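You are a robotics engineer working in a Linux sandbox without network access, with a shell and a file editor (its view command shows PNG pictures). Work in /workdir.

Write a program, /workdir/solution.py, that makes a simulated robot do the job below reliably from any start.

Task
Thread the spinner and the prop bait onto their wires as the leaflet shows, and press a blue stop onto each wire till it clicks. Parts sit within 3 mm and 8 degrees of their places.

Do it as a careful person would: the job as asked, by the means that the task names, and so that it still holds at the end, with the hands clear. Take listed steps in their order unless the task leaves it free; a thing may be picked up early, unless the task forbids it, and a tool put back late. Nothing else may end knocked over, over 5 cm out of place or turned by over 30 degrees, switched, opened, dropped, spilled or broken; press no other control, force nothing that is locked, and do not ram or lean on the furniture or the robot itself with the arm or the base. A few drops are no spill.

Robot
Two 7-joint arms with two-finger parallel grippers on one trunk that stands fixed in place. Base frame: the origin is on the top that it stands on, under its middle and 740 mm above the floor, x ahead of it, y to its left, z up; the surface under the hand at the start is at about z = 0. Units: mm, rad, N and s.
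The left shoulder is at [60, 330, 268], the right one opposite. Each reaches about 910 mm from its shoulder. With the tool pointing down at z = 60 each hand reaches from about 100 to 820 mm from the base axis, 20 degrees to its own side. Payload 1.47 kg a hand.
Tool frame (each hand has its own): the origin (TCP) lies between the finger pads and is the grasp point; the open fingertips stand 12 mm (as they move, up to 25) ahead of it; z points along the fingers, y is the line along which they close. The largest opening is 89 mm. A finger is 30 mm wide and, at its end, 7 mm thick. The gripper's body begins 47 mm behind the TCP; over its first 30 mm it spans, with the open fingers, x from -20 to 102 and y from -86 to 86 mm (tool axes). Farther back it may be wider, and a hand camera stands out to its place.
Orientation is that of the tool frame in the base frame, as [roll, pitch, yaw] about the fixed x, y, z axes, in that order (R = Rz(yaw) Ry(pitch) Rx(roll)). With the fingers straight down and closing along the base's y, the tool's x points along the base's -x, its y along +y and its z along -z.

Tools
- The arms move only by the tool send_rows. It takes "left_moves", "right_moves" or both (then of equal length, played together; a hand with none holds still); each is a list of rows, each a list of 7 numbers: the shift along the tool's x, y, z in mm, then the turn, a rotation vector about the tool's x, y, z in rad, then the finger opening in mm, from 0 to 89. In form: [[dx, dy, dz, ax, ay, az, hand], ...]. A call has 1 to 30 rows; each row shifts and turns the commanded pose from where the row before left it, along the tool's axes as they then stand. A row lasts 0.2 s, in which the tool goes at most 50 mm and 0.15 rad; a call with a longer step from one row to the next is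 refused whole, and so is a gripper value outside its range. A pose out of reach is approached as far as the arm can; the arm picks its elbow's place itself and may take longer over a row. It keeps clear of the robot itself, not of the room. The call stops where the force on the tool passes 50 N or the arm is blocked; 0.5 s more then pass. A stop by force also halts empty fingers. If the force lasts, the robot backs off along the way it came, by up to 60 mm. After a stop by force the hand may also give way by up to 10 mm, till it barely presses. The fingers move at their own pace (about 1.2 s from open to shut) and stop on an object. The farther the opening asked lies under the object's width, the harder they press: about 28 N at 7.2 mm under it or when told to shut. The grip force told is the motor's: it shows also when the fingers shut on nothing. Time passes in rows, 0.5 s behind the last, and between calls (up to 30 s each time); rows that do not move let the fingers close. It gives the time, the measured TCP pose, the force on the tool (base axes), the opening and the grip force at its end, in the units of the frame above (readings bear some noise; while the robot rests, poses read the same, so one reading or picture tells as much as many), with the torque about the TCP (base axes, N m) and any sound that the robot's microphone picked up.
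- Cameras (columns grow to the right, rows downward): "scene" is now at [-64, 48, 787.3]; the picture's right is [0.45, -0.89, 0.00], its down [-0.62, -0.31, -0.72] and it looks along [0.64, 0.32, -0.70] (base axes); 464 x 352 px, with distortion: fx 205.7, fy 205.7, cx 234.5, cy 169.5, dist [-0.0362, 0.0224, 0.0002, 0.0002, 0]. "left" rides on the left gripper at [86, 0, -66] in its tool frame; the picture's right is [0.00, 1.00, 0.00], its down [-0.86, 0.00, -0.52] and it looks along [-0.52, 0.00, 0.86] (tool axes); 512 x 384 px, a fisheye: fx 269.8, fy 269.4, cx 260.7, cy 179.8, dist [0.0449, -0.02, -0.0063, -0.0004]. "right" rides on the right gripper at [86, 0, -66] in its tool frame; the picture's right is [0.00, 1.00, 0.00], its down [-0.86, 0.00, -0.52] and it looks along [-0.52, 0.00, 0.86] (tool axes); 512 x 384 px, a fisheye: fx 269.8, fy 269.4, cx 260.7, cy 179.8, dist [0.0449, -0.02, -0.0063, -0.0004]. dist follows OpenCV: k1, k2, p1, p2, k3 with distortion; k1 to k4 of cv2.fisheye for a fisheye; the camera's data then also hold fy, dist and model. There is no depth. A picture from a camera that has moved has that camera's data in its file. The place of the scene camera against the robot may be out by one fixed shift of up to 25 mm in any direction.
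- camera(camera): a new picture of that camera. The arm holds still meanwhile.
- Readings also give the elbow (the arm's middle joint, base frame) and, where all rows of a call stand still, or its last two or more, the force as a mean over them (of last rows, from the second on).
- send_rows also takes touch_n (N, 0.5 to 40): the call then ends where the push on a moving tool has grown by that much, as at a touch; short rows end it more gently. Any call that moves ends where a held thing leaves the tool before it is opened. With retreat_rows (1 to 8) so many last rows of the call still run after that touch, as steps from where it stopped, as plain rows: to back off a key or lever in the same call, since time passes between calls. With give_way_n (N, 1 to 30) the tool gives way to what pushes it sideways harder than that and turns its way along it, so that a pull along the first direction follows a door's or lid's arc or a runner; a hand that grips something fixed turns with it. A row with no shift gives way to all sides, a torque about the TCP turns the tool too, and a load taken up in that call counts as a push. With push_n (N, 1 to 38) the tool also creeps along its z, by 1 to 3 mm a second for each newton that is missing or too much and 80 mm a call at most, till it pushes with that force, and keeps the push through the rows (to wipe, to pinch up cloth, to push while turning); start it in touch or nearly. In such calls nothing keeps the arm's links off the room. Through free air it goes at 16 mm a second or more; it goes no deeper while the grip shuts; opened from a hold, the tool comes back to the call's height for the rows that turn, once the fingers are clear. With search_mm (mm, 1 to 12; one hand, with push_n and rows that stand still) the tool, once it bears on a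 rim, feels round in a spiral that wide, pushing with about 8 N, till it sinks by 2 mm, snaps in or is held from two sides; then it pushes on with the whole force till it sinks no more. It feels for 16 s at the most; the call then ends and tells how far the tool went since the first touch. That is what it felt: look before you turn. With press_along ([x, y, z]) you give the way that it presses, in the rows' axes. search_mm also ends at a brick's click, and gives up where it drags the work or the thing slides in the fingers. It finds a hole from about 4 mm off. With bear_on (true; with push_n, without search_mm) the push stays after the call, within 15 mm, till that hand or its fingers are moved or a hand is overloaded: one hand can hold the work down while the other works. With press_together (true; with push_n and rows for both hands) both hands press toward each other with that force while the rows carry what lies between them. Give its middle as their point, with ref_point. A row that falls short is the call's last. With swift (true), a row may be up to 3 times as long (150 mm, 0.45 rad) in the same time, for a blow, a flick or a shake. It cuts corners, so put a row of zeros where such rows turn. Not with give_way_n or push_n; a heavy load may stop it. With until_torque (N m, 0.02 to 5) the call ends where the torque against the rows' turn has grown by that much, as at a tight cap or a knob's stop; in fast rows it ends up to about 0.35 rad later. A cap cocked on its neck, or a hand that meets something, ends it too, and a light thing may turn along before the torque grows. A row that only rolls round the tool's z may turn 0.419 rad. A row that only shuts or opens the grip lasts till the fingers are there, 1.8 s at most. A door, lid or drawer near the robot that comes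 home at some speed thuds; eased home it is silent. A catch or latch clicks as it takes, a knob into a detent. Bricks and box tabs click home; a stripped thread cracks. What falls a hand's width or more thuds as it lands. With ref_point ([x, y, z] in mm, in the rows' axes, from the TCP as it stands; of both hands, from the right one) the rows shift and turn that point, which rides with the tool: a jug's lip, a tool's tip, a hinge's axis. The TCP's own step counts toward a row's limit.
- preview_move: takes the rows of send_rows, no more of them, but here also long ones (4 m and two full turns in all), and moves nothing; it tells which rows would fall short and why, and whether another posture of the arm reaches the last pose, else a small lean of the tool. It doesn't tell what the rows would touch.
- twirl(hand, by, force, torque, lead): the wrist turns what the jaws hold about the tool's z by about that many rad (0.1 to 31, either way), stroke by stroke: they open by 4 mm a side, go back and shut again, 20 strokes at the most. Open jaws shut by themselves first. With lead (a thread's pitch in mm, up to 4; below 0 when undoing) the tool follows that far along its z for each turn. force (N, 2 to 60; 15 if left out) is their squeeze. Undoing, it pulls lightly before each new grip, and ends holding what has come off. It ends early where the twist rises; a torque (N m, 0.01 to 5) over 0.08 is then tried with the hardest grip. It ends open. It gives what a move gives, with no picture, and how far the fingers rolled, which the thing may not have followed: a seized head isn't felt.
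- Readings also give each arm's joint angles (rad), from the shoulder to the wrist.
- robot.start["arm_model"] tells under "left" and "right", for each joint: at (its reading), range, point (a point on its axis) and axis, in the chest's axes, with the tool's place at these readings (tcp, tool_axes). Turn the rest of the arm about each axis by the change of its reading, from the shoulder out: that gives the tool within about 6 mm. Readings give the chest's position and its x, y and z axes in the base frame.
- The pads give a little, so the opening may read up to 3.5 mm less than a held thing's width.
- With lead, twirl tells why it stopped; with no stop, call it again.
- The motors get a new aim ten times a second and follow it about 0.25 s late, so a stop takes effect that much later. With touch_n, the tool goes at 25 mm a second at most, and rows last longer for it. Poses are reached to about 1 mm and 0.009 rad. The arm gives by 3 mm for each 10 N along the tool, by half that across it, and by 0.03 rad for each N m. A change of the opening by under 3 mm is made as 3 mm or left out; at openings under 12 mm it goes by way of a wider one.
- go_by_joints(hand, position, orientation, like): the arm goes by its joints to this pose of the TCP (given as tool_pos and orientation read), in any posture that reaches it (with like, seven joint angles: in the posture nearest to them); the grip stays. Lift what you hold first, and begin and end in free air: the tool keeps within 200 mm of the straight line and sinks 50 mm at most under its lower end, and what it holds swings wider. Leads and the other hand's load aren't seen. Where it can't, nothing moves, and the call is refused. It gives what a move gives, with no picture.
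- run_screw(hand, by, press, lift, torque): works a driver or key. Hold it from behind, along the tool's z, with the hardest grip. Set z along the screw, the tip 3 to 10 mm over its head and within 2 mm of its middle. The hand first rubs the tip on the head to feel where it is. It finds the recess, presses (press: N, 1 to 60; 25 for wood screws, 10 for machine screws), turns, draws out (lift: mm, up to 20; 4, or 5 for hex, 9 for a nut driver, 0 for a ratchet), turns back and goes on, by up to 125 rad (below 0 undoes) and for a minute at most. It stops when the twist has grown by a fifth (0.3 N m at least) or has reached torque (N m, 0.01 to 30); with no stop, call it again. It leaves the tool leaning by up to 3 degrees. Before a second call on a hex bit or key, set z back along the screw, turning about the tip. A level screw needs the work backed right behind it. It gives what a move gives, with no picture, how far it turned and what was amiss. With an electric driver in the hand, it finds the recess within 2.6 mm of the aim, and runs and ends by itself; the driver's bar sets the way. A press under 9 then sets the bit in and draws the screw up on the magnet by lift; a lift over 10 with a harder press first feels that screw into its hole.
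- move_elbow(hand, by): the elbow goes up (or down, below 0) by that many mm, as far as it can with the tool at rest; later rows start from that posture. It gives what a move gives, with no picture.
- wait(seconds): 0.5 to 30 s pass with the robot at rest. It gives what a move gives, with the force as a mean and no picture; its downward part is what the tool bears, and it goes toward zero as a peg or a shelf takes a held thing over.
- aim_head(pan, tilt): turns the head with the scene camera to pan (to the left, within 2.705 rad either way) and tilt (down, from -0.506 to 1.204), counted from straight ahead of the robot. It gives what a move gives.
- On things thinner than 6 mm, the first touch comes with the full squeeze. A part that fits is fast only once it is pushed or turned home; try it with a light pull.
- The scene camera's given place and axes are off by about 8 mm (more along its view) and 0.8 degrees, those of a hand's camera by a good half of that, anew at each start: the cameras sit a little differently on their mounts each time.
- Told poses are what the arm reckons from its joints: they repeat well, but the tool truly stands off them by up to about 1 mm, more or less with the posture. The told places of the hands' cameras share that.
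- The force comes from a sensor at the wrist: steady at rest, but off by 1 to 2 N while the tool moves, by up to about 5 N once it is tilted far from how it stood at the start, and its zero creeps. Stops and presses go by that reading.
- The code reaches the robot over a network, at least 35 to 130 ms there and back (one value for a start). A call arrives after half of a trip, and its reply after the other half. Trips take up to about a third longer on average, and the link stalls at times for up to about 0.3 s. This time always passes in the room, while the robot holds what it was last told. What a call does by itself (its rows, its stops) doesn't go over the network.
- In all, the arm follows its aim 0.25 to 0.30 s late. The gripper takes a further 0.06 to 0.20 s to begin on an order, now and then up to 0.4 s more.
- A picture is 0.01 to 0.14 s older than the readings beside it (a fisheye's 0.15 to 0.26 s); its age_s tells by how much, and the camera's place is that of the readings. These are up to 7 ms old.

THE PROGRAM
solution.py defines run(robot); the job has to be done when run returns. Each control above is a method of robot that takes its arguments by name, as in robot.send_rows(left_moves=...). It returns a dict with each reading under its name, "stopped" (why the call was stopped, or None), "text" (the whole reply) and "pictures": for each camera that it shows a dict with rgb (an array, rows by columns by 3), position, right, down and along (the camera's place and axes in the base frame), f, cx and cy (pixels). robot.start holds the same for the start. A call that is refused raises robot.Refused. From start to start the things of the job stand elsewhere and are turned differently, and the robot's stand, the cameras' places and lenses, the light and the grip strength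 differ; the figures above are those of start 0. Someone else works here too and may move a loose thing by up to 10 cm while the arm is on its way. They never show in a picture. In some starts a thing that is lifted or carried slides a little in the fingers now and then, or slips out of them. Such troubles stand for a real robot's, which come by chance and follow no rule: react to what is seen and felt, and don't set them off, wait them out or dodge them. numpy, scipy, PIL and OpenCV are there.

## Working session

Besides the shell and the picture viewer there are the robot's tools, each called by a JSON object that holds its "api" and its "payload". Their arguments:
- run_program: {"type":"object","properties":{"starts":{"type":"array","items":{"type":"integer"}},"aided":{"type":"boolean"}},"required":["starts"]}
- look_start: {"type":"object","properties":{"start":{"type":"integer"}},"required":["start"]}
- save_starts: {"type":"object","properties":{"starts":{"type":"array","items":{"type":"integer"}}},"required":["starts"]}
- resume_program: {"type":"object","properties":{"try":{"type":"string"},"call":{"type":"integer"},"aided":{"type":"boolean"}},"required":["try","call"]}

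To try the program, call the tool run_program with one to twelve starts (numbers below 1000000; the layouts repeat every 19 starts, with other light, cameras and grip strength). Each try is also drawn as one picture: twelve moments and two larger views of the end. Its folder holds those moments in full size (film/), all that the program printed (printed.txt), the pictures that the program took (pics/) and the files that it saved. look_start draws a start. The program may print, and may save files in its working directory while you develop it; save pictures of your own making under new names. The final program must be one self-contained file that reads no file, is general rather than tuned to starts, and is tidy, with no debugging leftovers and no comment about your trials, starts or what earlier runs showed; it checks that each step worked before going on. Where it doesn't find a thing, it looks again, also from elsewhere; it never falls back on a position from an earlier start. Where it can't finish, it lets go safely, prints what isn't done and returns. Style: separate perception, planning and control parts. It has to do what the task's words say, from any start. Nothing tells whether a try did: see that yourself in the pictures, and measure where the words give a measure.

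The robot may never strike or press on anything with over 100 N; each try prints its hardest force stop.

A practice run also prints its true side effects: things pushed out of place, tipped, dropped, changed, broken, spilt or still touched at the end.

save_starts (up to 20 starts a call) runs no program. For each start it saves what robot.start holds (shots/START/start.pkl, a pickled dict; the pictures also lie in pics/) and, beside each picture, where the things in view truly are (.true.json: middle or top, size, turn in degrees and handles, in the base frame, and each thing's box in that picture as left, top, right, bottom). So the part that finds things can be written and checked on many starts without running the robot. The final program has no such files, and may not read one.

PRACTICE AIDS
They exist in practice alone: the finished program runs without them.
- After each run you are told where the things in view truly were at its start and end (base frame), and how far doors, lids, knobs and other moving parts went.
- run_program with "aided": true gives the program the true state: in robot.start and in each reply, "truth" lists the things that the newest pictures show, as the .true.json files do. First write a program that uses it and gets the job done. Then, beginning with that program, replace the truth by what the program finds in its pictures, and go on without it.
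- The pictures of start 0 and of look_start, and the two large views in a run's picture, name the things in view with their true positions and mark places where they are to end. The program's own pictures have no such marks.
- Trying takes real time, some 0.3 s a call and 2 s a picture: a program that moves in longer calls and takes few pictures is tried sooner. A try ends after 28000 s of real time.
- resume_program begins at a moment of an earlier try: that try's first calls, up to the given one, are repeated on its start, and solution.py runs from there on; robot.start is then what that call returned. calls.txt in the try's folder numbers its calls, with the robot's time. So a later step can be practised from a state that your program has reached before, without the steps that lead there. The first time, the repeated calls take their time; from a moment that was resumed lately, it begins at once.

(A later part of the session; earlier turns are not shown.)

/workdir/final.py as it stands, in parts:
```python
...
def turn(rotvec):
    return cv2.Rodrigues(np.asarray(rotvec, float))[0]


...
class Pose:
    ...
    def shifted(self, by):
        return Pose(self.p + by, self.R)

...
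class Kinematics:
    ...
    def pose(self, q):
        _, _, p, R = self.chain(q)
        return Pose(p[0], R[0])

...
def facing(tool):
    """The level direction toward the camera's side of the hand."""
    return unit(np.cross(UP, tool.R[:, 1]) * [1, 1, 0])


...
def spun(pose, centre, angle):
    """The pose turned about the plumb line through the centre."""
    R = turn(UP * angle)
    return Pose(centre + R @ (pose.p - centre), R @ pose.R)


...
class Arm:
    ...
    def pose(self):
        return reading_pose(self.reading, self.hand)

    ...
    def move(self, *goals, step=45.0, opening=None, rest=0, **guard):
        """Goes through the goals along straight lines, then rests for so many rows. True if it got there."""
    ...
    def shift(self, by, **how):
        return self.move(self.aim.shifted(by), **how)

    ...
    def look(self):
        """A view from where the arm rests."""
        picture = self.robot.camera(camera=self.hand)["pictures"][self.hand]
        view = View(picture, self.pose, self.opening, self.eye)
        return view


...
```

View /workdir/tmp/a.png

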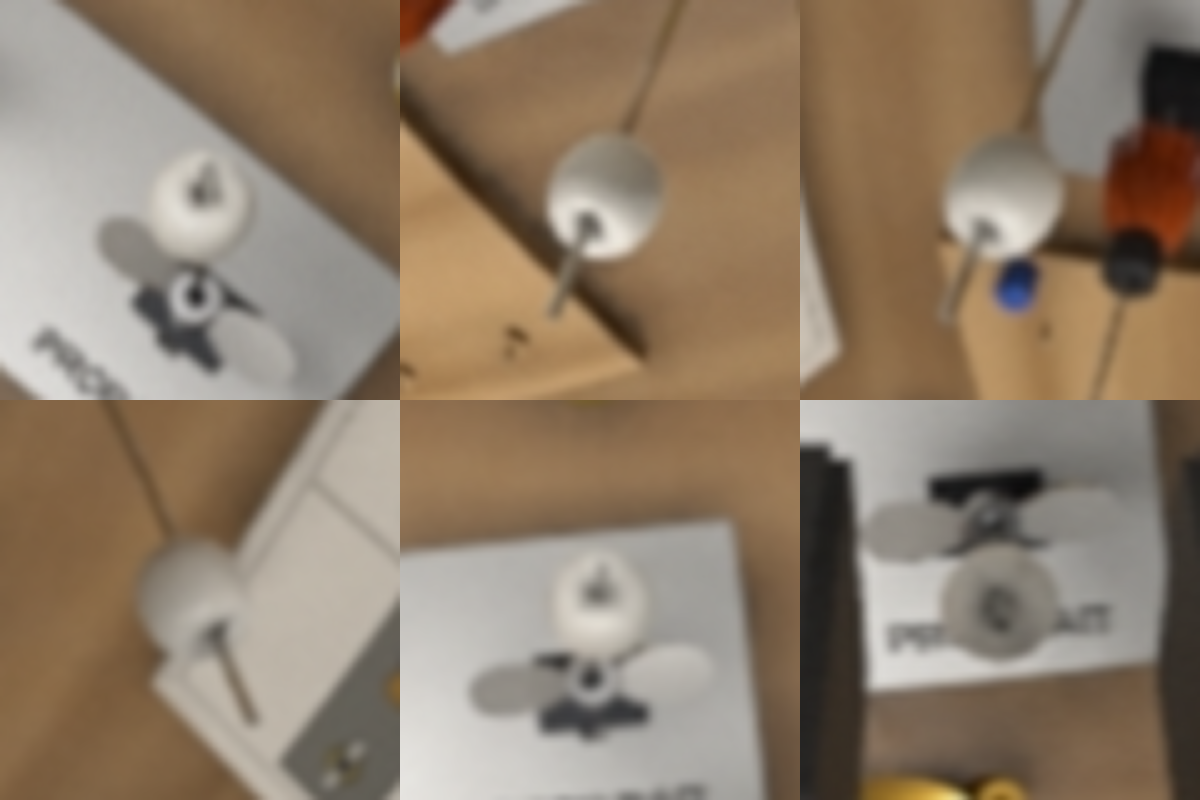

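```bash
cd /workdir && grep -h "enter True" runs/0{39,40,42}_*/dbg.txt | python -c "
import sys,re,numpy as np
R=[]
for l in sys.stdin:
    a=re.findall(r'\[([^\]]*)\]',l); p=np.array(a[1].split(),float); f=np.array(a[2].split(),float); R.append([np.hypot(*p[:2]),p[2],np.hypot(*f[:2]),f[2]])
R=np.array(R); print(len(R)); print(np.percentile(R,[1,10,50,90,99,100],axis=0).round(1)); print(R[(R[:,0]>2)|(R[:,3]>1.8)].round(1))
"; echo; grep -c "stopped at" runs/0{39,40,42}_*/dbg.txt | tr '\n' ' '; echo; grep -h -B1 -A1 "stopped at" runs/0{39,40,42}_*/dbg.txt | grep -v feel | grep "stopped\|seated" | cut -c1-70 | head -90
```

```text
426
[[  0.1 -15.3   0.1  -1.8]
 [  0.2 -14.8   0.2  -0.6]
 [  0.5 -14.    0.8   0.2]
 [  1.1  -6.5   2.3   3. ]
 [  3.1  -5.7   4.4   5.6]
 [  9.5  -5.3   6.1   7.3]]
[[  0.3  -6.3   2.7   2.9]
 [  0.5  -6.3   3.    3. ]
 [  2.4 -15.    1.7   0.5]
 [  0.8  -6.3   2.4   4.2]
 [  0.9  -6.2   2.8   2.4]
 [  0.4 -14.3   0.4   2.3]
 [  1.6 -14.4   0.2   3.4]
 [  5.1 -13.5   1.1   1.1]
 [  0.8 -14.4   0.8   2.6]
 [  0.1 -13.9   0.8   2.3]
 [  0.3  -6.9   0.7   5. ]
 [  3.8  -8.6   3.1   4.6]
 [  2.4  -5.8   2.2   7.3]
 [  3.1  -5.7   1.    4.1]
 [  2.   -7.9   0.9   5.5]
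 [  0.4  -6.4   0.5   3.5]
 [  0.9  -6.2   0.3   4. ]
 [  0.6  -6.1   2.4   4.4]
 [  1.1  -6.2   1.7   3.3]
 [  0.2 -13.3   2.4   2.4]
 [  0.4  -6.6   1.    3.1]
 [  2.9 -12.8   2.1   1.9]
 [  0.8  -6.6   0.2   2.8]
 [  0.6  -6.2   1.5   2.9]
 [  0.9  -6.9   1.7   4.1]
 [  0.9  -6.3   0.4   2.5]
 [  0.8  -6.5   1.7   3.6]
 [  0.5  -6.3   1.3   2.9]
 [  8.5 -13.7   0.8   0.5]
 [  3.  -13.6   1.9   1.2]
 [  0.2  -6.1   4.5   4.5]
 [  0.6  -6.2   2.3   5.6]
 [  0.3 -13.1   2.5   2.7]
 [  9.5 -14.2   2.    6.3]
 [  0.5 -13.9   2.2   2.7]
 [  0.2 -13.    2.6   3.3]
 [  0.3 -14.7   0.3   2.2]
 [  0.4  -5.3   0.4   5.9]
 [  0.6  -5.7   1.1   5.1]
 [  0.2  -6.4   0.8   3.5]
 [  1.5  -6.2   1.1   3.6]
 [  1.4  -5.7   1.6   5.4]
 [  1.2  -6.4   1.5   3.1]
 [  0.7  -7.    1.3   3.7]
 [  2.5 -14.8   0.4   0.1]
 [  0.4  -6.4   0.5   3.7]
 [  0.4  -6.4   1.3   2.6]
 [  0.8 -10.6   2.2   4.9]
 [  0.6  -6.4   0.3   3.7]
 [  0.4  -6.    0.3   4.9]
 [  0.8  -6.3   1.4   2.9]
 [  1.   -6.6   1.3   4.8]
 [  0.5  -6.7   1.3   4.3]
 [  0.6  -6.3   0.6   1.9]
 [  2.2 -13.5   0.6   0.2]
 [  0.2  -6.5   0.6   2.9]
 [  0.4  -6.5   1.3   2.2]
 [  0.1  -6.2   0.7   3.1]
 [  1.1  -6.3   4.5   4.2]
 [  0.9  -5.6   1.7   5.2]
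 [  0.7  -6.6   1.4   1.9]
 [  0.2  -6.3   3.2   4.2]
 [  0.7  -6.5   2.4   2.5]
 [  0.6  -6.5   0.6   3.7]
 [  1.1  -6.4   0.9   4. ]
 [  0.9  -5.8   1.8   3.1]
 [  1.  -14.2   2.8   2.2]
 [  0.5 -14.2   2.8   2.7]
 [  0.9 -15.    2.3   2.6]
 [  0.6 -14.3   6.1   2.8]
 [  2.1 -13.4   3.   -0.6]
 [  0.4  -6.    3.1   6.6]
 [  2.9 -13.8   1.1   2.4]
 [  2.7 -14.6   0.4   0.1]
 [  0.4  -6.5   1.1   3.5]
 [  0.8  -6.4   1.    3.5]
 [  0.2  -6.6   0.8   2.2]
 [  0.4  -6.    1.8   3.2]]

runs/039_start39/dbg.txt:5 runs/039_start41/dbg.txt:4 runs/039_start42/dbg.txt:3 runs/039_start43/dbg.txt:0 runs/039_start44/dbg.txt:34 runs/039_start45/dbg.txt:2 runs/039_start46/dbg.txt:3 runs/039_start47/dbg.txt:4 runs/039_start48/dbg.txt:8 runs/039_start49/dbg.txt:5 runs/039_start50/dbg.txt:0 runs/039_start51/dbg.txt:4 runs/040_start52/dbg.txt:3 runs/040_start53/dbg.txt:11 runs/040_start54/dbg.txt:23 runs/040_start55/dbg.txt:4 runs/040_start56/dbg.txt:0 runs/040_start57/dbg.txt:0 runs/040_start58/dbg.txt:0 runs/040_start59/dbg.txt:3 runs/040_start60/dbg.txt:5 runs/040_start61/dbg.txt:2 runs/040_start62/dbg.txt:7 runs/040_start63/dbg.txt:6 runs/042_start20/dbg.txt:1 runs/042_start21/dbg.txt:2 runs/042_start23/dbg.txt:3 runs/042_start25/dbg.txt:0 runs/042_start26/dbg.txt:0 runs/042_start28/dbg.txt:2 runs/042_start30/dbg.txt:12 runs/042_start31/dbg.txt:4 runs/042_start33/dbg.txt:6 runs/042_start36/dbg.txt:1 
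[58]   stopped at 142.4 [ 1.3  0.3 -0.2]
[60] seated 71.0 [1.9 3.4 2. ]
[456]   stopped at 159.5 [-0.5 -0.5  1. ]
[457]   stopped at 159.7 [0.1 0.1 0.9]
[520]   stopped at 173.6 [-1.   0.4  1.5]
[521]   stopped at 173.9 [-0.4  0.5  1.6]
[98]   stopped at 159.8 [-1.1  0.7  0.7]
[99]   stopped at 159.5 [-0.2 -0.4  0.7]
[105]   stopped at 114.1 [-0.5  0.   0.3]
[106] seated 61.1 [-0.1  0.   0.2]
[211]   stopped at 172.9 [-0.6 -0.7  0.2]
[90]   stopped at 160.1 [ 0.1  0.1 -0.6]
[91]   stopped at 160.0 [ 0.   0.1 -0.5]
[97]   stopped at 144.5 [ 0.3  0.6 -1.5]
[99] seated 73.7 [ 0.8  0.  -1.1]
[115]   stopped at 136.1 [-0.2 -0.8  1.5]
[117]   stopped at 97.8 [ 0.  -1.   0.8]
[120] seated 2.3 [-0.3 -0.8  1. ]
[320]   stopped at 174.6 [ 0.  -0.6  4.3]
[321]   stopped at 174.5 [-0.1 -0.7  4.5]
[323]   stopped at 174.5 [ 0.  -0.6  5. ]
[338]   stopped at 151.0 [ 1.5 -1.1  0.7]
[342] seated -2.7 [-0.5 -0.8  3.2]
[495]   stopped at 167.7 [-0.4 -0.5  0.8]
[496]   stopped at 165.4 [-0.4 -1.3  1.1]
[497]   stopped at 164.3 [ 0.3 -1.5  1.7]
[498]   stopped at 163.8 [ 0.4 -1.7  2.2]
[508]   stopped at 164.4 [ 0.5 -1.4  1.9]
[509]   stopped at 164.1 [ 0.7 -1.4  2.3]
[513]   stopped at 170.0 [0.6 0.  1.5]
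[514]   stopped at 169.3 [-0.6 -0.2  1.4]
[518]   stopped at 164.6 [-0.2 -1.5  2. ]
[519]   stopped at 164.4 [-0.6 -1.   2.3]
[529]   stopped at 167.7 [ 0.1 -0.8  1.2]
[530]   stopped at 167.0 [ 0.  -0.6  1.1]
[535]   stopped at 165.2 [1.1 0.  2.2]
[536]   stopped at 165.2 [ 0.9 -0.5  2.2]
[540]   stopped at 167.1 [ 1.9 -0.4  1.6]
[541]   stopped at 165.4 [ 1.1 -0.7  2.6]
[542]   stopped at 165.4 [ 0.5 -0.5  2.2]
[1143]   stopped at 158.9 [ 0.2 -0.8  2.7]
[1144]   stopped at 159.2 [-0.3 -0.4  3.3]
[1246]   stopped at 175.0 [ 0.  -1.2  4.6]
[1247]   stopped at 174.9 [ 0.  -1.4  4.7]
[1258]   stopped at 174.4 [ 0.2 -1.2  4.8]
[1259]   stopped at 174.4 [ 0.2 -1.4  5.4]
[1261]   stopped at 174.5 [ 0. -1.  6.]
[1267]   stopped at 174.5 [ 0.1 -1.2  4.2]
[1268]   stopped at 174.5 [ 0.  -1.1  4.8]
[1270]   stopped at 174.6 [ 0.1 -1.1  5.7]
[1428]   stopped at 172.5 [ 0.  -0.7  4.7]
[610]   stopped at 159.2 [ 0.1 -0.6 -0.7]
[611]   stopped at 159.1 [ 0.3 -0.4 -0.6]
[100]   stopped at 161.4 [0.5 0.4 0.8]
[101]   stopped at 161.2 [0.1 0.1 1.2]
[432]   stopped at 159.4 [ 0.1 -0.2  0.2]
[260]   stopped at 159.4 [-2.3 -0.6 -0.5]
[261]   stopped at 159.6 [-2.4 -0.8 -0.4]
[583]   stopped at 172.9 [-1.7  0.2 -0.8]
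[584]   stopped at 173.2 [-2.2  0.3 -0.5]
[253]   stopped at 173.2 [-0.4 -0.3  1.3]
[365]   stopped at 158.9 [-1.   0.3 -0.3]
[366]   stopped at 159.4 [-0.9  0.2 -0.1]
[440]   stopped at 157.8 [-0.5  0.2  0.5]
[782]   stopped at 159.3 [0.  0.3 1.6]
[783]   stopped at 159.2 [-0.6  0.2  1. ]
[886]   stopped at 173.5 [-0.8 -0.1  0.7]
[887]   stopped at 173.5 [-0.7 -0.1  0.4]
[281]   stopped at 158.5 [-1.5  0.   0. ]
[282]   stopped at 159.0 [-1.5 -0.3  0.8]
[424]   stopped at 172.2 [-0.4  0.1  1.8]
[425]   stopped at 172.3 [-0.2  0.3  1.9]
[427]   stopped at 169.9 [ 1.3 -1.3  0. ]
[126]   stopped at 174.1 [-0.9  0.6  0. ]
[244]   stopped at 159.8 [-0.9 -0.1  0.1]
[245]   stopped at 159.5 [-0.7 -0.1  0.2]
[499]   stopped at 159.5 [ 0.5 -0.5  0.1]
[97]   stopped at 76.8 [ 0.1 -0.4 -0.7]
[100] seated -0.4 [-0.4  0.5 -0.2]
[357]   stopped at 173.2 [-0.7  0.6 -0.1]
[358]   stopped at 173.2 [-0.2  0.4 -0.2]
[96]   stopped at 159.7 [-1.2 -0.9  0.1]
[97]   stopped at 159.6 [-1.2 -1.   0.1]
[207]   stopped at 176.7 [-1.6 -0.7  0.7]
[208]   stopped at 176.6 [-1.5 -0.7  0.9]
[216]   stopped at 176.8 [-1.6 -0.4  0.7]
[217]   stopped at 176.7 [-1.5 -0.6  0.8]
[236]   stopped at 157.3 [-0.2 -0.2 -2.5]
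[237]   stopped at 152.0 [-0.3 -0.1 -1.9]
[241] seated 0.3 [-1.8  0.   0.2]
```

```bash
cd /workdir && cat > tmp/JAM <<'E'
def tb(arm,tag=''):
    arm.look(); T=STATE['truth']
    b=[(t['centre'],t['yaw'],t['tilt']) for t in T if t['name']=='white bead' and t['centre'][2]>40]; h=[(t['centre'],t['yaw'],t['tilt']) for t in T if t['name']=='wire holder']
    print(tag,'tcp',arm.pose.p,'F',arm.force,'op',arm.opening,b,h)
E
(cat tmp/JAM; cat <<'E'
def _main(robot):
    arm=Arm(robot,'left'); arm.asked_opening=0.0
    for i in range(16):
        arm.shift(-1.5*UP,rest=2); print(i,'tcp',arm.pose.p,'F',arm.force,'op',arm.opening)
        if i%4==3: tb(arm)
E
) > tmp/EXP
```

```text
(no output)
```

{"api": "resume_program", "payload": {"try": "042_start31", "call": 124, "aided": true}}

```text
start 31: the program ran to its end; ended at 234 s after 20 calls; force stops 0; side effects: wire white04 is still touched; picture: runs/043_start31/film.png
truly, at the start (base frame, mm): wire holder middle [619.0, 322.0, 88.0], turned -135.0 degrees; lure skirt middle [559.0, 503.0, 21.0], turned 50.0 degrees; bullet weight middle [759.0, 583.0, 14.0], turned -58.0 degrees; red bead middle [528.0, 428.0, 7.0], turned 173.0 degrees; spinner blade middle [547.0, 354.0, 6.0], turned 54.0 degrees; white bead middle [395.0, 169.0, 19.0], turned -61.0 degrees; lure propeller middle [395.0, 272.0, 26.0], turned -146.0 degrees; white bead middle [867.0, 425.0, 7.0], turned 25.0 degrees; striped lure body middle [340.0, 319.0, 36.0], turned 59.0 degrees; red bead middle [494.0, 543.0, 7.0], turned -154.0 degrees; lure head middle [640.0, 217.0, 13.0], turned 175.0 degrees; lure propeller middle [429.0, 220.0, 26.0], turned -146.0 degrees; wire stop middle [751.0, 383.0, 19.0], turned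 -174.0 degrees; wire stop middle [327.0, 220.0, 6.0], turned -178.0 degrees; lure parts board middle [413.0, 245.0, 14.0], turned -146.0 degrees; blue t-shirt middle [241.0, 24.0, 30.0], its own corners (two of the hem, then the upper outer ends) [[345.0, 79.0, 3.0], [204.0, 67.0, 2.0], [205.0, 47.0, 14.0], [321.0, -2.0, 1.0]], the middle of its top edge [176.0, -1.0, 5.0], 19% lying open
truly, at the end (base frame, mm): wire holder middle [619.0, 322.0, 88.0], turned -135.0 degrees; lure skirt middle [654.0, 357.0, 61.0], turned 76.0 degrees; bullet weight middle [759.0, 583.0, 14.0], turned -58.0 degrees; red bead middle [528.0, 428.0, 7.0], turned 173.0 degrees; spinner blade middle [547.0, 354.0, 6.0], turned 54.0 degrees; white bead middle [581.0, 291.0, 180.0], turned -41.0 degrees; lure propeller middle [395.0, 272.0, 26.0], turned -146.0 degrees; white bead middle [867.0, 425.0, 7.0], turned 25.0 degrees; striped lure body middle [340.0, 319.0, 36.0], turned 59.0 degrees; red bead middle [494.0, 543.0, 7.0], turned -154.0 degrees; lure head middle [640.0, 217.0, 13.0], turned 175.0 degrees; lure propeller middle [583.0, 286.0, 46.0], turned -135.0 degrees; wire stop middle [751.0, 383.0, 19.0], turned -174.0 degrees; wire stop middle [327.0, 220.0, 6.0], turned -178.0 degrees; leaflet middle [777.0, 163.0, 133.0], turned -135.0 degrees; lure parts board middle [413.0, 245.0, 14.0], turned -146.0 degrees
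0 tcp [578.5 290.4 213.4] F [-0.3 -0.4  0.2] op 14.4
1 tcp [578.5 290.7 212.1] F [-0.1 -0.2  0.2] op 14.4
2 tcp [578.4 290.6 210.1] F [-0.1 -0.1  0. ] op 14.4
3 tcp [578.3 290.4 209. ] F [0.2 0.  0.2] op 14.4
 tcp [578.3 290.4 209. ] F [0.2 0.  0.2] op 14.4 [([584.0, 287.0, 186.0], -61.0, 0)] [([619.0, 322.0, 88.0], -135.0, 0)]
4 tcp [578.4 290.3 208.1] F [ 0.  -0.6  0. ] op 14.4
5 tcp [578.2 290.6 205.9] F [-0.4 -0.3  0.4] op 14.4
6 tcp [578.2 291.  205. ] F [-0.1  0.   0.1] op 14.4
7 tcp [578.9 291.2 204.6] F [-0.7 -0.4  0.2] op 14.4
 tcp [578.9 291.2 204.6] F [-0.7 -0.4  0.2] op 14.4 [([585.0, 287.0, 182.0], -60.0, 0)] [([619.0, 322.0, 88.0], -135.0, 0)]
8 tcp [579.  291.2 204.5] F [-1.3 -0.9  3.7] op 14.4
9 tcp [579.2 290.7 203.9] F [-1.3 -1.3  4.4] op 14.4
10 tcp [579.5 290.3 202.2] F [-0.9 -1.8  5.3] op 12.8
11 tcp [579.5 290.3 202.1] F [-1.8 -2.   6.9] op 12.8
 tcp [579.5 290.3 202.1] F [-1.8 -2.   6.9] op 12.8 [([581.0, 290.0, 181.0], -39.0, 26)] [([619.0, 322.0, 88.0], -135.0, 0)]
12 tcp [579.6 290.4 201.9] F [-2.3 -1.9  8.4] op 12.8
13 tcp [579.7 290.6 201.5] F [-1.8 -1.4 10.5] op 12.8
14 tcp [579.7 290.5 201.3] F [-2.6 -1.7 12.2] op 12.8
15 tcp [579.6 290.5 200.6] F [-3.5 -1.8 13.1] op 12.8
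 tcp [579.6 290.5 200.6] F [-3.5 -1.8 13.1] op 12.8 [([581.0, 291.0, 180.0], -41.0, 34)] [([619.0, 322.0, 88.0], -135.0, 0)]
```

```bash
cd /workdir && (cat tmp/JAM; cat <<'E'
def _main(robot):
    arm=Arm(robot,'left'); arm.asked_opening=0.0; tb(arm)
    for i in range(16):
        arm.shift(-2.0*UP,rest=2); print(i,'tcp',arm.pose.p,'F',arm.force,'op',arm.opening)
        if i%4==3: tb(arm)
E
) > tmp/EXP
```

```text
(no output)
```

{"api": "resume_program", "payload": {"try": "042_start31", "call": 130, "aided": true}}

```text
start 31: the program ran to its end; ended at 246 s after 21 calls; force stops 0; side effects: wire white04 is still touched; picture: runs/044_start31/film.png
truly, at the start (base frame, mm): wire holder middle [619.0, 322.0, 88.0], turned -135.0 degrees; lure skirt middle [559.0, 503.0, 21.0], turned 50.0 degrees; bullet weight middle [759.0, 583.0, 14.0], turned -58.0 degrees; red bead middle [528.0, 428.0, 7.0], turned 173.0 degrees; spinner blade middle [547.0, 354.0, 6.0], turned 54.0 degrees; white bead middle [395.0, 169.0, 19.0], turned -61.0 degrees; lure propeller middle [395.0, 272.0, 26.0], turned -146.0 degrees; white bead middle [867.0, 425.0, 7.0], turned 25.0 degrees; striped lure body middle [340.0, 319.0, 36.0], turned 59.0 degrees; red bead middle [494.0, 543.0, 7.0], turned -154.0 degrees; lure head middle [640.0, 217.0, 13.0], turned 175.0 degrees; lure propeller middle [429.0, 220.0, 26.0], turned -146.0 degrees; wire stop middle [751.0, 383.0, 19.0], turned -174.0 degrees; wire stop middle [327.0, 220.0, 6.0], turned -178.0 degrees; lure parts board middle [413.0, 245.0, 14.0], turned -146.0 degrees; blue t-shirt middle [241.0, 24.0, 30.0], its own corners (two of the hem, then the upper outer ends) [[345.0, 79.0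, 3.0], [204.0, 67.0, 2.0], [205.0, 47.0, 14.0], [321.0, -2.0, 1.0]], the middle of its top edge [176.0, -1.0, 5.0], 19% lying open
truly, at the end (base frame, mm): wire holder middle [619.0, 322.0, 88.0], turned -135.0 degrees; lure skirt middle [654.0, 357.0, 61.0], turned 76.0 degrees; bullet weight middle [759.0, 583.0, 14.0], turned -58.0 degrees; red bead middle [528.0, 428.0, 7.0], turned 173.0 degrees; spinner blade middle [547.0, 354.0, 6.0], turned 54.0 degrees; white bead middle [583.0, 287.0, 153.0], turned -41.0 degrees; lure propeller middle [395.0, 272.0, 26.0], turned -146.0 degrees; white bead middle [867.0, 425.0, 7.0], turned 25.0 degrees; striped lure body middle [340.0, 319.0, 36.0], turned 59.0 degrees; red bead middle [494.0, 543.0, 7.0], turned -154.0 degrees; lure head middle [640.0, 217.0, 13.0], turned 175.0 degrees; lure propeller middle [583.0, 287.0, 46.0], turned -135.0 degrees; wire stop middle [751.0, 383.0, 19.0], turned -174.0 degrees; wire stop middle [327.0, 220.0, 6.0], turned -178.0 degrees; lure parts board middle [413.0, 245.0, 14.0], turned -146.0 degrees; leaflet middle [777.0, 163.0, 133.0], turned -135.0 degrees
 tcp [580.3 288.2 174.7] F [ 0.7 -0.3  1. ] op 12.8 [([583.0, 287.0, 153.0], -40.0, 10)] [([619.0, 322.0, 88.0], -135.0, 0)]
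0 tcp [580.3 288.2 174.7] F [-1.7 -0.4  4.5] op 12.8
1 tcp [580.3 288.2 174.6] F [-3.3 -0.5  7.6] op 12.8
2 tcp [580.3 288.2 174.6] F [-5.1 -0.6 11.4] op 12.8
3 tcp [580.4 288.2 174.5] F [-6.8 -0.8 14.4] op 12.8
 tcp [580.4 288.2 174.5] F [-6.8 -0.8 14.4] op 12.8 [([583.0, 287.0, 153.0], -41.0, 10)] [([619.0, 322.0, 88.0], -135.0, 0)]
4 tcp [580.3 287.8 173.1] F [-6.6 -0.5 15. ] op 12.8
5 tcp [580.8 287.6 171.6] F [-6.3 -2.  15.8] op 12.8
6 tcp [580.9 287.7 170.6] F [-7.  -1.9 17.7] op 12.8
7 tcp [581.3 287.2 167.9] F [-5.6 -2.1 15.5] op 12.8
 tcp [581.3 287.2 167.9] F [-5.6 -2.1 15.5] op 12.8 [([583.0, 287.0, 153.0], -42.0, 10)] [([619.0, 322.0, 88.0], -135.0, 0)]
8 tcp [581.3 287.2 167.8] F [-5.8 -1.3 18.4] op 12.8
9 tcp [581.6 286.9 164.1] F [-3.3 -2.4 16.2] op 12.8
10 tcp [581.6 286.9 164.1] F [-5.5 -2.4 19.8] op 12.8
11 tcp [581.6 286.8 159.4] F [-2.9 -2.7 15.6] op 12.8
 tcp [581.6 286.8 159.4] F [-2.9 -2.7 15.6] op 12.8 [([583.0, 287.0, 153.0], -41.0, 10)] [([619.0, 322.0, 88.0], -135.0, 0)]
12 tcp [581.6 286.8 159.4] F [-4.8 -2.3 18.2] op 12.8
13 tcp [581.9 286.8 155.7] F [-3.  -2.4 15.2] op 12.5
14 tcp [581.9 286.8 155.6] F [-5.5 -2.2 19.7] op 12.5
15 tcp [582.  286.8 151.6] F [-4.2 -2.5 16.9] op 12.5
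 tcp [582.  286.8 151.6] F [-4.2 -2.5 16.9] op 12.5 [([583.0, 287.0, 153.0], -41.0, 10)] [([619.0, 322.0, 88.0], -135.0, 0)]
```

```bash
cd /workdir && (cat tmp/JAM; cat <<'E'
def _main(robot):
    arm=Arm(robot,'left'); arm.asked_opening=0.0; tb(arm)
    c=np.array([583.4,286.8,153.]); s=arm.aim
    def test(tag):
        a=arm.aim; arm.move(a.shifted(-4*UP),rest=2); tb(arm,tag); arm.move(a,rest=2)
    for ang in (0.5,-0.5):
        arm.move(*[spun(s,c,ang*t) for t in np.linspace(0,1,6)],rest=2); tb(arm,f'spin {ang}'); arm.move(*[spun(s,c,ang*t) for t in np.linspace(1,0,6)],rest=2); test('test')
    for ax,name in ((facing(s),'roll'),(s.R[:,1],'pitch')):
        for ang in (0.2,-0.2):
            R=turn(ax*ang); arm.move(Pose(c+R@(s.p-c),R@s.R),rest=2); tb(arm,f'{name} {ang}'); arm.move(s,rest=2); test('test')
E
) > tmp/EXP
```

```text
(no output)
```

{"api": "resume_program", "payload": {"try": "042_start31", "call": 130, "aided": true}}

```text
start 31: the program ran to its end; ended at 263 s after 37 calls; force stops 0; side effects: wire white04 is still touched; picture: runs/045_start31/film.png
truly, at the start (base frame, mm): wire holder middle [619.0, 322.0, 88.0], turned -135.0 degrees; lure skirt middle [559.0, 503.0, 21.0], turned 50.0 degrees; bullet weight middle [759.0, 583.0, 14.0], turned -58.0 degrees; red bead middle [528.0, 428.0, 7.0], turned 173.0 degrees; spinner blade middle [547.0, 354.0, 6.0], turned 54.0 degrees; white bead middle [395.0, 169.0, 19.0], turned -61.0 degrees; lure propeller middle [395.0, 272.0, 26.0], turned -146.0 degrees; white bead middle [867.0, 425.0, 7.0], turned 25.0 degrees; striped lure body middle [340.0, 319.0, 36.0], turned 59.0 degrees; red bead middle [494.0, 543.0, 7.0], turned -154.0 degrees; lure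 head middle [640.0, 217.0, 13.0], turned 175.0 degrees; lure propeller middle [429.0, 220.0, 26.0], turned -146.0 degrees; wire stop middle [751.0, 383.0, 19.0], turned -174.0 degrees; wire stop middle [327.0, 220.0, 6.0], turned -178.0 degrees; lure parts board middle [413.0, 245.0, 14.0], turned -146.0 degrees; blue t-shirt middle [241.0, 24.0, 30.0], its own corners (two of the hem, then the upper outer ends) [[345.0, 79.0, 3.0], [204.0, 67.0, 2.0], [205.0, 47.0, 14.0], [321.0, -2.0, 1.0]], the middle of its top edge [176.0, -1.0, 5.0], 19% lying open
truly, at the end (base frame, mm): wire holder middle [619.0, 321.0, 88.0], turned -135.0 degrees; lure skirt middle [654.0, 357.0, 61.0], turned 76.0 degrees; bullet weight middle [759.0, 583.0, 14.0], turned -58.0 degrees; red bead middle [528.0, 428.0, 7.0], turned 173.0 degrees; spinner blade middle [547.0, 354.0, 6.0], turned 54.0 degrees; white bead middle [583.0, 287.0, 153.0], turned -42.0 degrees; lure propeller middle [395.0, 272.0, 26.0], turned -146.0 degrees; white bead middle [867.0, 425.0, 7.0], turned 25.0 degrees; striped lure body middle [340.0, 319.0, 36.0], turned 59.0 degrees; red bead middle [494.0, 543.0, 7.0], turned -154.0 degrees; lure head middle [640.0, 217.0, 13.0], turned 175.0 degrees; lure propeller middle [583.0, 286.0, 46.0], turned -135.0 degrees; wire stop middle [751.0, 383.0, 19.0], turned -174.0 degrees; wire stop middle [327.0, 220.0, 6.0], turned -178.0 degrees; lure parts board middle [413.0, 245.0, 14.0], turned -146.0 degrees; leaflet middle [777.0, 163.0, 133.0], turned -135.0 degrees
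 tcp [580.3 288.2 174.7] F [ 0.7 -0.3  1. ] op 12.8 [([583.0, 287.0, 153.0], -40.0, 10)] [([619.0, 322.0, 88.0], -135.0, 0)]
spin 0.5 tcp [579.3 285.8 174.6] F [-1.9 -1.3  1.4] op 12.8 [([582.0, 286.0, 153.0], -12.0, 10)] [([619.0, 322.0, 88.0], -135.0, 0)]
test tcp [579.9 288.1 174.5] F [-4.  -0.5  7.2] op 12.8 [([583.0, 287.0, 153.0], -41.0, 10)] [([619.0, 322.0, 88.0], -135.0, 0)]
spin -0.5 tcp [581.6 290.  174.7] F [ 4.  -0.4 -0.8] op 12.8 [([583.0, 287.0, 153.0], -69.0, 10)] [([619.0, 322.0, 88.0], -135.0, 0)]
test tcp [580.2 288.2 174.5] F [-3.5 -0.2  7.6] op 12.8 [([583.0, 287.0, 153.0], -41.0, 10)] [([619.0, 321.0, 88.0], -135.0, 0)]
roll 0.2 tcp [577.3 284.8 174. ] F [ 1.8 -0.3 -0.6] op 13.1 [([583.0, 287.0, 153.0], -39.0, 10)] [([619.0, 321.0, 88.0], -135.0, 0)]
test tcp [579.9 288.2 174.5] F [-3.8 -0.4  7.3] op 12.8 [([583.0, 287.0, 153.0], -41.0, 10)] [([619.0, 321.0, 88.0], -135.0, 0)]
roll -0.2 tcp [583.  291.5 174.3] F [ 1.  -0.1 -0.5] op 13.1 [([583.0, 287.0, 153.0], -43.0, 11)] [([619.0, 321.0, 88.0], -135.0, 0)]
test tcp [579.9 288.1 174.3] F [-3.7 -0.7  4.3] op 12.8 [([583.0, 287.0, 153.0], -42.0, 11)] [([619.0, 321.0, 88.0], -135.0, 0)]
pitch 0.2 tcp [577.  290.8 173.3] F [ 0.1 -1.  -1.9] op 12.8 [([583.0, 287.0, 153.0], -42.0, 10)] [([619.0, 321.0, 88.0], -135.0, 0)]
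test tcp [580.  288.1 174.3] F [-3.3  0.1  4.8] op 12.8 [([583.0, 287.0, 153.0], -42.0, 11)] [([619.0, 321.0, 88.0], -135.0, 0)]
pitch -0.2 tcp [583.  285.3 174.6] F [-2.  -1.2 -1.2] op 12.8 [([583.0, 287.0, 153.0], -42.0, 12)] [([619.0, 321.0, 88.0], -135.0, 0)]
test tcp [580.  288.  174.2] F [-4.4 -0.9  3.5] op 12.8 [([583.0, 287.0, 153.0], -42.0, 11)] [([619.0, 321.0, 88.0], -135.0, 0)]
```

```bash
cd /workdir && (cat tmp/JAM; cat <<'E'
def _main(robot):
    arm=Arm(robot,'left'); arm.asked_opening=0.0; tb(arm)
    for i in range(14):
        arm.shift(-2.0*UP,rest=2); tb(arm,str(i))
E
) > tmp/EXP
```

```text
(no output)
```

{"api": "resume_program", "payload": {"try": "042_start31", "call": 128, "aided": true}}

```text
start 31: the program ran to its end; ended at 242 s after 29 calls; force stops 0; side effects: wire white04 is still touched; picture: runs/046_start31/film.png
truly, at the start (base frame, mm): wire holder middle [619.0, 322.0, 88.0], turned -135.0 degrees; lure skirt middle [559.0, 503.0, 21.0], turned 50.0 degrees; bullet weight middle [759.0, 583.0, 14.0], turned -58.0 degrees; red bead middle [528.0, 428.0, 7.0], turned 173.0 degrees; spinner blade middle [547.0, 354.0, 6.0], turned 54.0 degrees; white bead middle [395.0, 169.0, 19.0], turned -61.0 degrees; lure propeller middle [395.0, 272.0, 26.0], turned -146.0 degrees; white bead middle [867.0, 425.0, 7.0], turned 25.0 degrees; striped lure body middle [340.0, 319.0, 36.0], turned 59.0 degrees; red bead middle [494.0, 543.0, 7.0], turned -154.0 degrees; lure head middle [640.0, 217.0, 13.0], turned 175.0 degrees; lure propeller middle [429.0, 220.0, 26.0], turned -146.0 degrees; wire stop middle [751.0, 383.0, 19.0], turned -174.0 degrees; wire stop middle [327.0, 220.0, 6.0], turned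 -178.0 degrees; lure parts board middle [413.0, 245.0, 14.0], turned -146.0 degrees; blue t-shirt middle [241.0, 24.0, 30.0], its own corners (two of the hem, then the upper outer ends) [[345.0, 79.0, 3.0], [204.0, 67.0, 2.0], [205.0, 47.0, 14.0], [321.0, -2.0, 1.0]], the middle of its top edge [176.0, -1.0, 5.0], 19% lying open
truly, at the end (base frame, mm): wire holder middle [619.0, 322.0, 88.0], turned -135.0 degrees; lure skirt middle [654.0, 357.0, 61.0], turned 76.0 degrees; bullet weight middle [759.0, 583.0, 14.0], turned -58.0 degrees; red bead middle [528.0, 428.0, 7.0], turned 173.0 degrees; spinner blade middle [547.0, 354.0, 6.0], turned 54.0 degrees; white bead middle [583.0, 286.0, 141.0], turned -26.0 degrees; lure propeller middle [395.0, 272.0, 26.0], turned -146.0 degrees; white bead middle [867.0, 425.0, 7.0], turned 25.0 degrees; striped lure body middle [340.0, 319.0, 36.0], turned 59.0 degrees; red bead middle [494.0, 543.0, 7.0], turned -154.0 degrees; lure head middle [640.0, 217.0, 13.0], turned 175.0 degrees; lure propeller middle [583.0, 287.0, 46.0], turned -135.0 degrees; wire stop middle [751.0, 383.0, 19.0], turned -174.0 degrees; wire stop middle [327.0, 220.0, 6.0], turned -178.0 degrees; lure parts board middle [413.0, 245.0, 14.0], turned -146.0 degrees; leaflet middle [777.0, 163.0, 133.0], turned -135.0 degrees
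 tcp [579.9 288.6 191.7] F [ 1.3 -0.4  1.2] op 14.4 [([583.0, 286.0, 170.0], -25.0, 6)] [([619.0, 322.0, 88.0], -135.0, 0)]
0 tcp [579.9 288.7 189.7] F [ 0.6 -0.3  0.8] op 14.1 [([583.0, 286.0, 168.0], -25.0, 6)] [([619.0, 322.0, 88.0], -135.0, 0)]
1 tcp [579.6 288.4 187.3] F [ 0.3 -0.3  0.6] op 14.1 [([583.0, 286.0, 165.0], -25.0, 6)] [([619.0, 322.0, 88.0], -135.0, 0)]
2 tcp [579.8 288.6 185.3] F [ 0.1 -0.1  0.4] op 14.1 [([583.0, 286.0, 163.0], -25.0, 6)] [([619.0, 322.0, 88.0], -135.0, 0)]
3 tcp [579.8 288.5 183.2] F [-0.1 -0.3  0.6] op 14.1 [([583.0, 286.0, 161.0], -25.0, 6)] [([619.0, 322.0, 88.0], -135.0, 0)]
4 tcp [579.7 288.5 181.1] F [ 0.  -0.3  0.5] op 14.1 [([583.0, 286.0, 159.0], -25.0, 6)] [([619.0, 322.0, 88.0], -135.0, 0)]
5 tcp [579.6 288.6 179.3] F [ 1.8 -2.1  1.2] op 14.1 [([583.0, 286.0, 157.0], -25.0, 6)] [([619.0, 322.0, 88.0], -135.0, 0)]
6 tcp [580.  288.6 177.1] F [ 0.6 -0.9  0. ] op 14.1 [([583.0, 286.0, 155.0], -25.0, 6)] [([619.0, 322.0, 88.0], -135.0, 0)]
7 tcp [579.7 288.8 175.3] F [ 1.3 -2.4  0.9] op 14.1 [([583.0, 286.0, 153.0], -25.0, 6)] [([619.0, 322.0, 88.0], -135.0, 0)]
8 tcp [579.8 288.4 172.9] F [ 0.7 -0.8  0.1] op 14.1 [([583.0, 286.0, 151.0], -25.0, 6)] [([619.0, 322.0, 88.0], -135.0, 0)]
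9 tcp [580.  288.4 171.3] F [ 1.3 -2.1  1. ] op 14.1 [([583.0, 286.0, 149.0], -25.0, 6)] [([619.0, 322.0, 88.0], -135.0, 0)]
10 tcp [580.  288.7 169.2] F [ 0.5 -0.8  0.3] op 14.1 [([583.0, 286.0, 147.0], -25.0, 6)] [([619.0, 322.0, 88.0], -135.0, 0)]
11 tcp [579.9 288.6 167.3] F [ 1.2 -2.3  1.2] op 14.1 [([583.0, 286.0, 145.0], -25.0, 6)] [([619.0, 322.0, 88.0], -135.0, 0)]
12 tcp [579.9 288.5 165.1] F [ 0.5 -0.8 -0.2] op 14.1 [([583.0, 286.0, 143.0], -26.0, 5)] [([619.0, 322.0, 88.0], -135.0, 0)]
13 tcp [579.8 288.6 163.4] F [ 1.4 -2.5  0.8] op 14.1 [([583.0, 286.0, 141.0], -26.0, 5)] [([619.0, 322.0, 88.0], -135.0, 0)]
```

```bash
cd /workdir && (cat tmp/JAM; cat <<'E'
def _main(robot):
    arm=Arm(robot,'left'); arm.asked_opening=0.0; tb(arm); z0=arm.pose.p[2]
    for step,kw in [(2.0,dict(touch_n=3)),(4.0,dict(touch_n=3)),(2.0,dict(touch_n=3,give_way_n=1)),(4.0,dict(touch_n=3,give_way_n=1)),(4.0,dict(touch_n=6)),(4.0,dict(touch_n=6,give_way_n=1))]*2:
        ok=arm.shift(-90*UP,step=step,**kw); tb(arm,f'down {step} {kw} {ok}')
        ok=arm.shift((z0-arm.aim.p[2])*UP,step=2.0,touch_n=5); tb(arm,f'   up {ok}')
        if not ok: break
E
) > tmp/EXP
```

```text
(no output)
```

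{"api": "resume_program", "payload": {"try": "042_start31", "call": 128, "aided": true}}

```text
start 31: the program ran to its end; ended at 390 s after 60 calls; force stops 0; side effects: wire white04 is still touched; picture: runs/047_start31/film.png
truly, at the start (base frame, mm): wire holder middle [619.0, 322.0, 88.0], turned -135.0 degrees; lure skirt middle [559.0, 503.0, 21.0], turned 50.0 degrees; bullet weight middle [759.0, 583.0, 14.0], turned -58.0 degrees; red bead middle [528.0, 428.0, 7.0], turned 173.0 degrees; spinner blade middle [547.0, 354.0, 6.0], turned 54.0 degrees; white bead middle [395.0, 169.0, 19.0], turned -61.0 degrees; lure propeller middle [395.0, 272.0, 26.0], turned -146.0 degrees; white bead middle [867.0, 425.0, 7.0], turned 25.0 degrees; striped lure body middle [340.0, 319.0, 36.0], turned 59.0 degrees; red bead middle [494.0, 543.0, 7.0], turned -154.0 degrees; lure head middle [640.0, 217.0, 13.0], turned 175.0 degrees; lure propeller middle [429.0, 220.0, 26.0], turned -146.0 degrees; wire stop middle [751.0, 383.0, 19.0], turned -174.0 degrees; wire stop middle [327.0, 220.0, 6.0], turned -178.0 degrees; lure parts board middle [413.0, 245.0, 14.0], turned -146.0 degrees; blue t-shirt middle [241.0, 24.0, 30.0], its own corners (two of the hem, then the upper outer ends) [[345.0, 79.0, 3.0], [204.0, 67.0, 2.0], [205.0, 47.0, 14.0], [321.0, -2.0, 1.0]], the middle of its top edge [176.0, -1.0, 5.0], 19% lying open
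truly, at the end (base frame, mm): wire holder middle [619.0, 321.0, 88.0], turned -135.0 degrees; lure skirt middle [654.0, 357.0, 61.0], turned 76.0 degrees; bullet weight middle [759.0, 583.0, 14.0], turned -58.0 degrees; red bead middle [528.0, 428.0, 7.0], turned 173.0 degrees; spinner blade middle [547.0, 354.0, 6.0], turned 54.0 degrees; white bead middle [583.0, 286.0, 167.0], turned -41.0 degrees; lure propeller middle [395.0, 272.0, 26.0], turned -146.0 degrees; white bead middle [867.0, 425.0, 7.0], turned 25.0 degrees; striped lure body middle [340.0, 319.0, 36.0], turned 59.0 degrees; red bead middle [494.0, 543.0, 7.0], turned -154.0 degrees; lure head middle [640.0, 217.0, 13.0], turned 175.0 degrees; lure propeller middle [583.0, 287.0, 46.0], turned -135.0 degrees; wire stop middle [751.0, 383.0, 19.0], turned -174.0 degrees; wire stop middle [327.0, 220.0, 6.0], turned -178.0 degrees; leaflet middle [777.0, 163.0, 133.0], turned -135.0 degrees; lure parts board middle [413.0, 245.0, 14.0], turned -146.0 degrees
.0], -135.0, 0)]
   up True tcp [580.4 287.4 189.1] F [ 0.  -0.4 -0.1] op 12.8 [([583.0, 286.0, 167.0], -41.0, 3)] [([619.0, 321.0, 88.0], -135.0, 0)]
down 4.0 {'touch_n': 6} True tcp [580.7 287.4  98.1] F [ 0.  -0.4  0.2] op 12.8 [([583.0, 286.0, 76.0], -41.0, 3)] [([619.0, 321.0, 88.0], -135.0, 0)]
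   up True tcp [580.4 287.4 190.3] F [-0.2 -0.6  0.1] op 12.8 [([583.0, 286.0, 168.0], -41.0, 3)] [([619.0, 321.0, 88.0], -135.0, 0)]
down 4.0 {'touch_n': 6, 'give_way_n': 1} True tcp [580.7 287.4  98.8] F [-0.1 -0.7  0.1] op 12.8 [([583.0, 286.0, 77.0], -41.0, 3)] [([619.0, 321.0, 88.0], -135.0, 0)]
   up True tcp [580.6 287.4 188.8] F [-0.4 -0.5 -0.1] op 12.8 [([583.0, 286.0, 167.0], -41.0, 3)] [([619.0, 321.0, 88.0], -135.0, 0)]
down 2.0 {'touch_n': 3} False tcp [580.7 287.2  96.7] F [-0.4 -0.4  0.1] op 12.8 [([583.0, 286.0, 75.0], -41.0, 3)] [([619.0, 321.0, 88.0], -135.0, 0)]
   up True tcp [580.6 287.5 189. ] F [-0.2 -0.4 -0.5] op 12.8 [([583.0, 286.0, 167.0], -41.0, 3)] [([619.0, 321.0, 88.0], -135.0, 0)]
down 4.0 {'touch_n': 3} True tcp [580.9 287.6  97.6] F [ 0.  -0.3 -0.2] op 12.8 [([583.0, 286.0, 76.0], -41.0, 3)] [([619.0, 321.0, 88.0], -135.0, 0)]
   up True tcp [580.7 287.6 190.1] F [-0.2 -0.2 -0.3] op 12.8 [([583.0, 286.0, 168.0], -41.0, 3)] [([619.0, 321.0, 88.0], -135.0, 0)]
down 2.0 {'touch_n': 3, 'give_way_n': 1} True tcp [580.6 287.5  98.2] F [-0.1 -0.2  0.2] op 12.8 [([583.0, 286.0, 76.0], -41.0, 3)] [([619.0, 321.0, 88.0], -135.0, 0)]
   up True tcp [580.7 287.5 194.6] F [-0.1 -0.3  0.1] op 12.8 [([583.0, 286.0, 173.0], -41.0, 3)] [([619.0, 321.0, 88.0], -135.0, 0)]
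down 4.0 {'touch_n': 3, 'give_way_n': 1} True tcp [581.  287.7 103.2] F [-0.1 -0.5 -0.2] op 12.8 [([583.0, 286.0, 81.0], -41.0, 3)] [([619.0, 321.0, 88.0], -135.0, 0)]
   up True tcp [580.5 287.4 189. ] F [-0.2 -0.5  0.2] op 12.8 [([583.0, 286.0, 167.0], -41.0, 3)] [([619.0, 321.0, 88.0], -135.0, 0)]
down 4.0 {'touch_n': 6} True tcp [580.7 287.4  97.6] F [-0.4 -0.3 -0.1] op 12.8 [([583.0, 286.0, 76.0], -41.0, 3)] [([619.0, 321.0, 88.0], -135.0, 0)]
   up True tcp [580.6 287.7 190.4] F [-0.5 -0.5 -0.4] op 12.8 [([583.0, 286.0, 168.0], -41.0, 3)] [([619.0, 321.0, 88.0], -135.0, 0)]
down 4.0 {'touch_n': 6, 'give_way_n': 1} True tcp [580.7 287.7  99.3] F [-0.3 -0.3 -0.2] op 12.8 [([583.0, 286.0, 77.0], -41.0, 3)] [([619.0, 321.0, 88.0], -135.0, 0)]
   up True tcp [580.6 287.6 189.4] F [-0.3 -0.5 -0.4] op 12.8 [([583.0, 286.0, 167.0], -41.0, 3)] [([619.0, 321.0, 88.0], -135.0, 0)]
```

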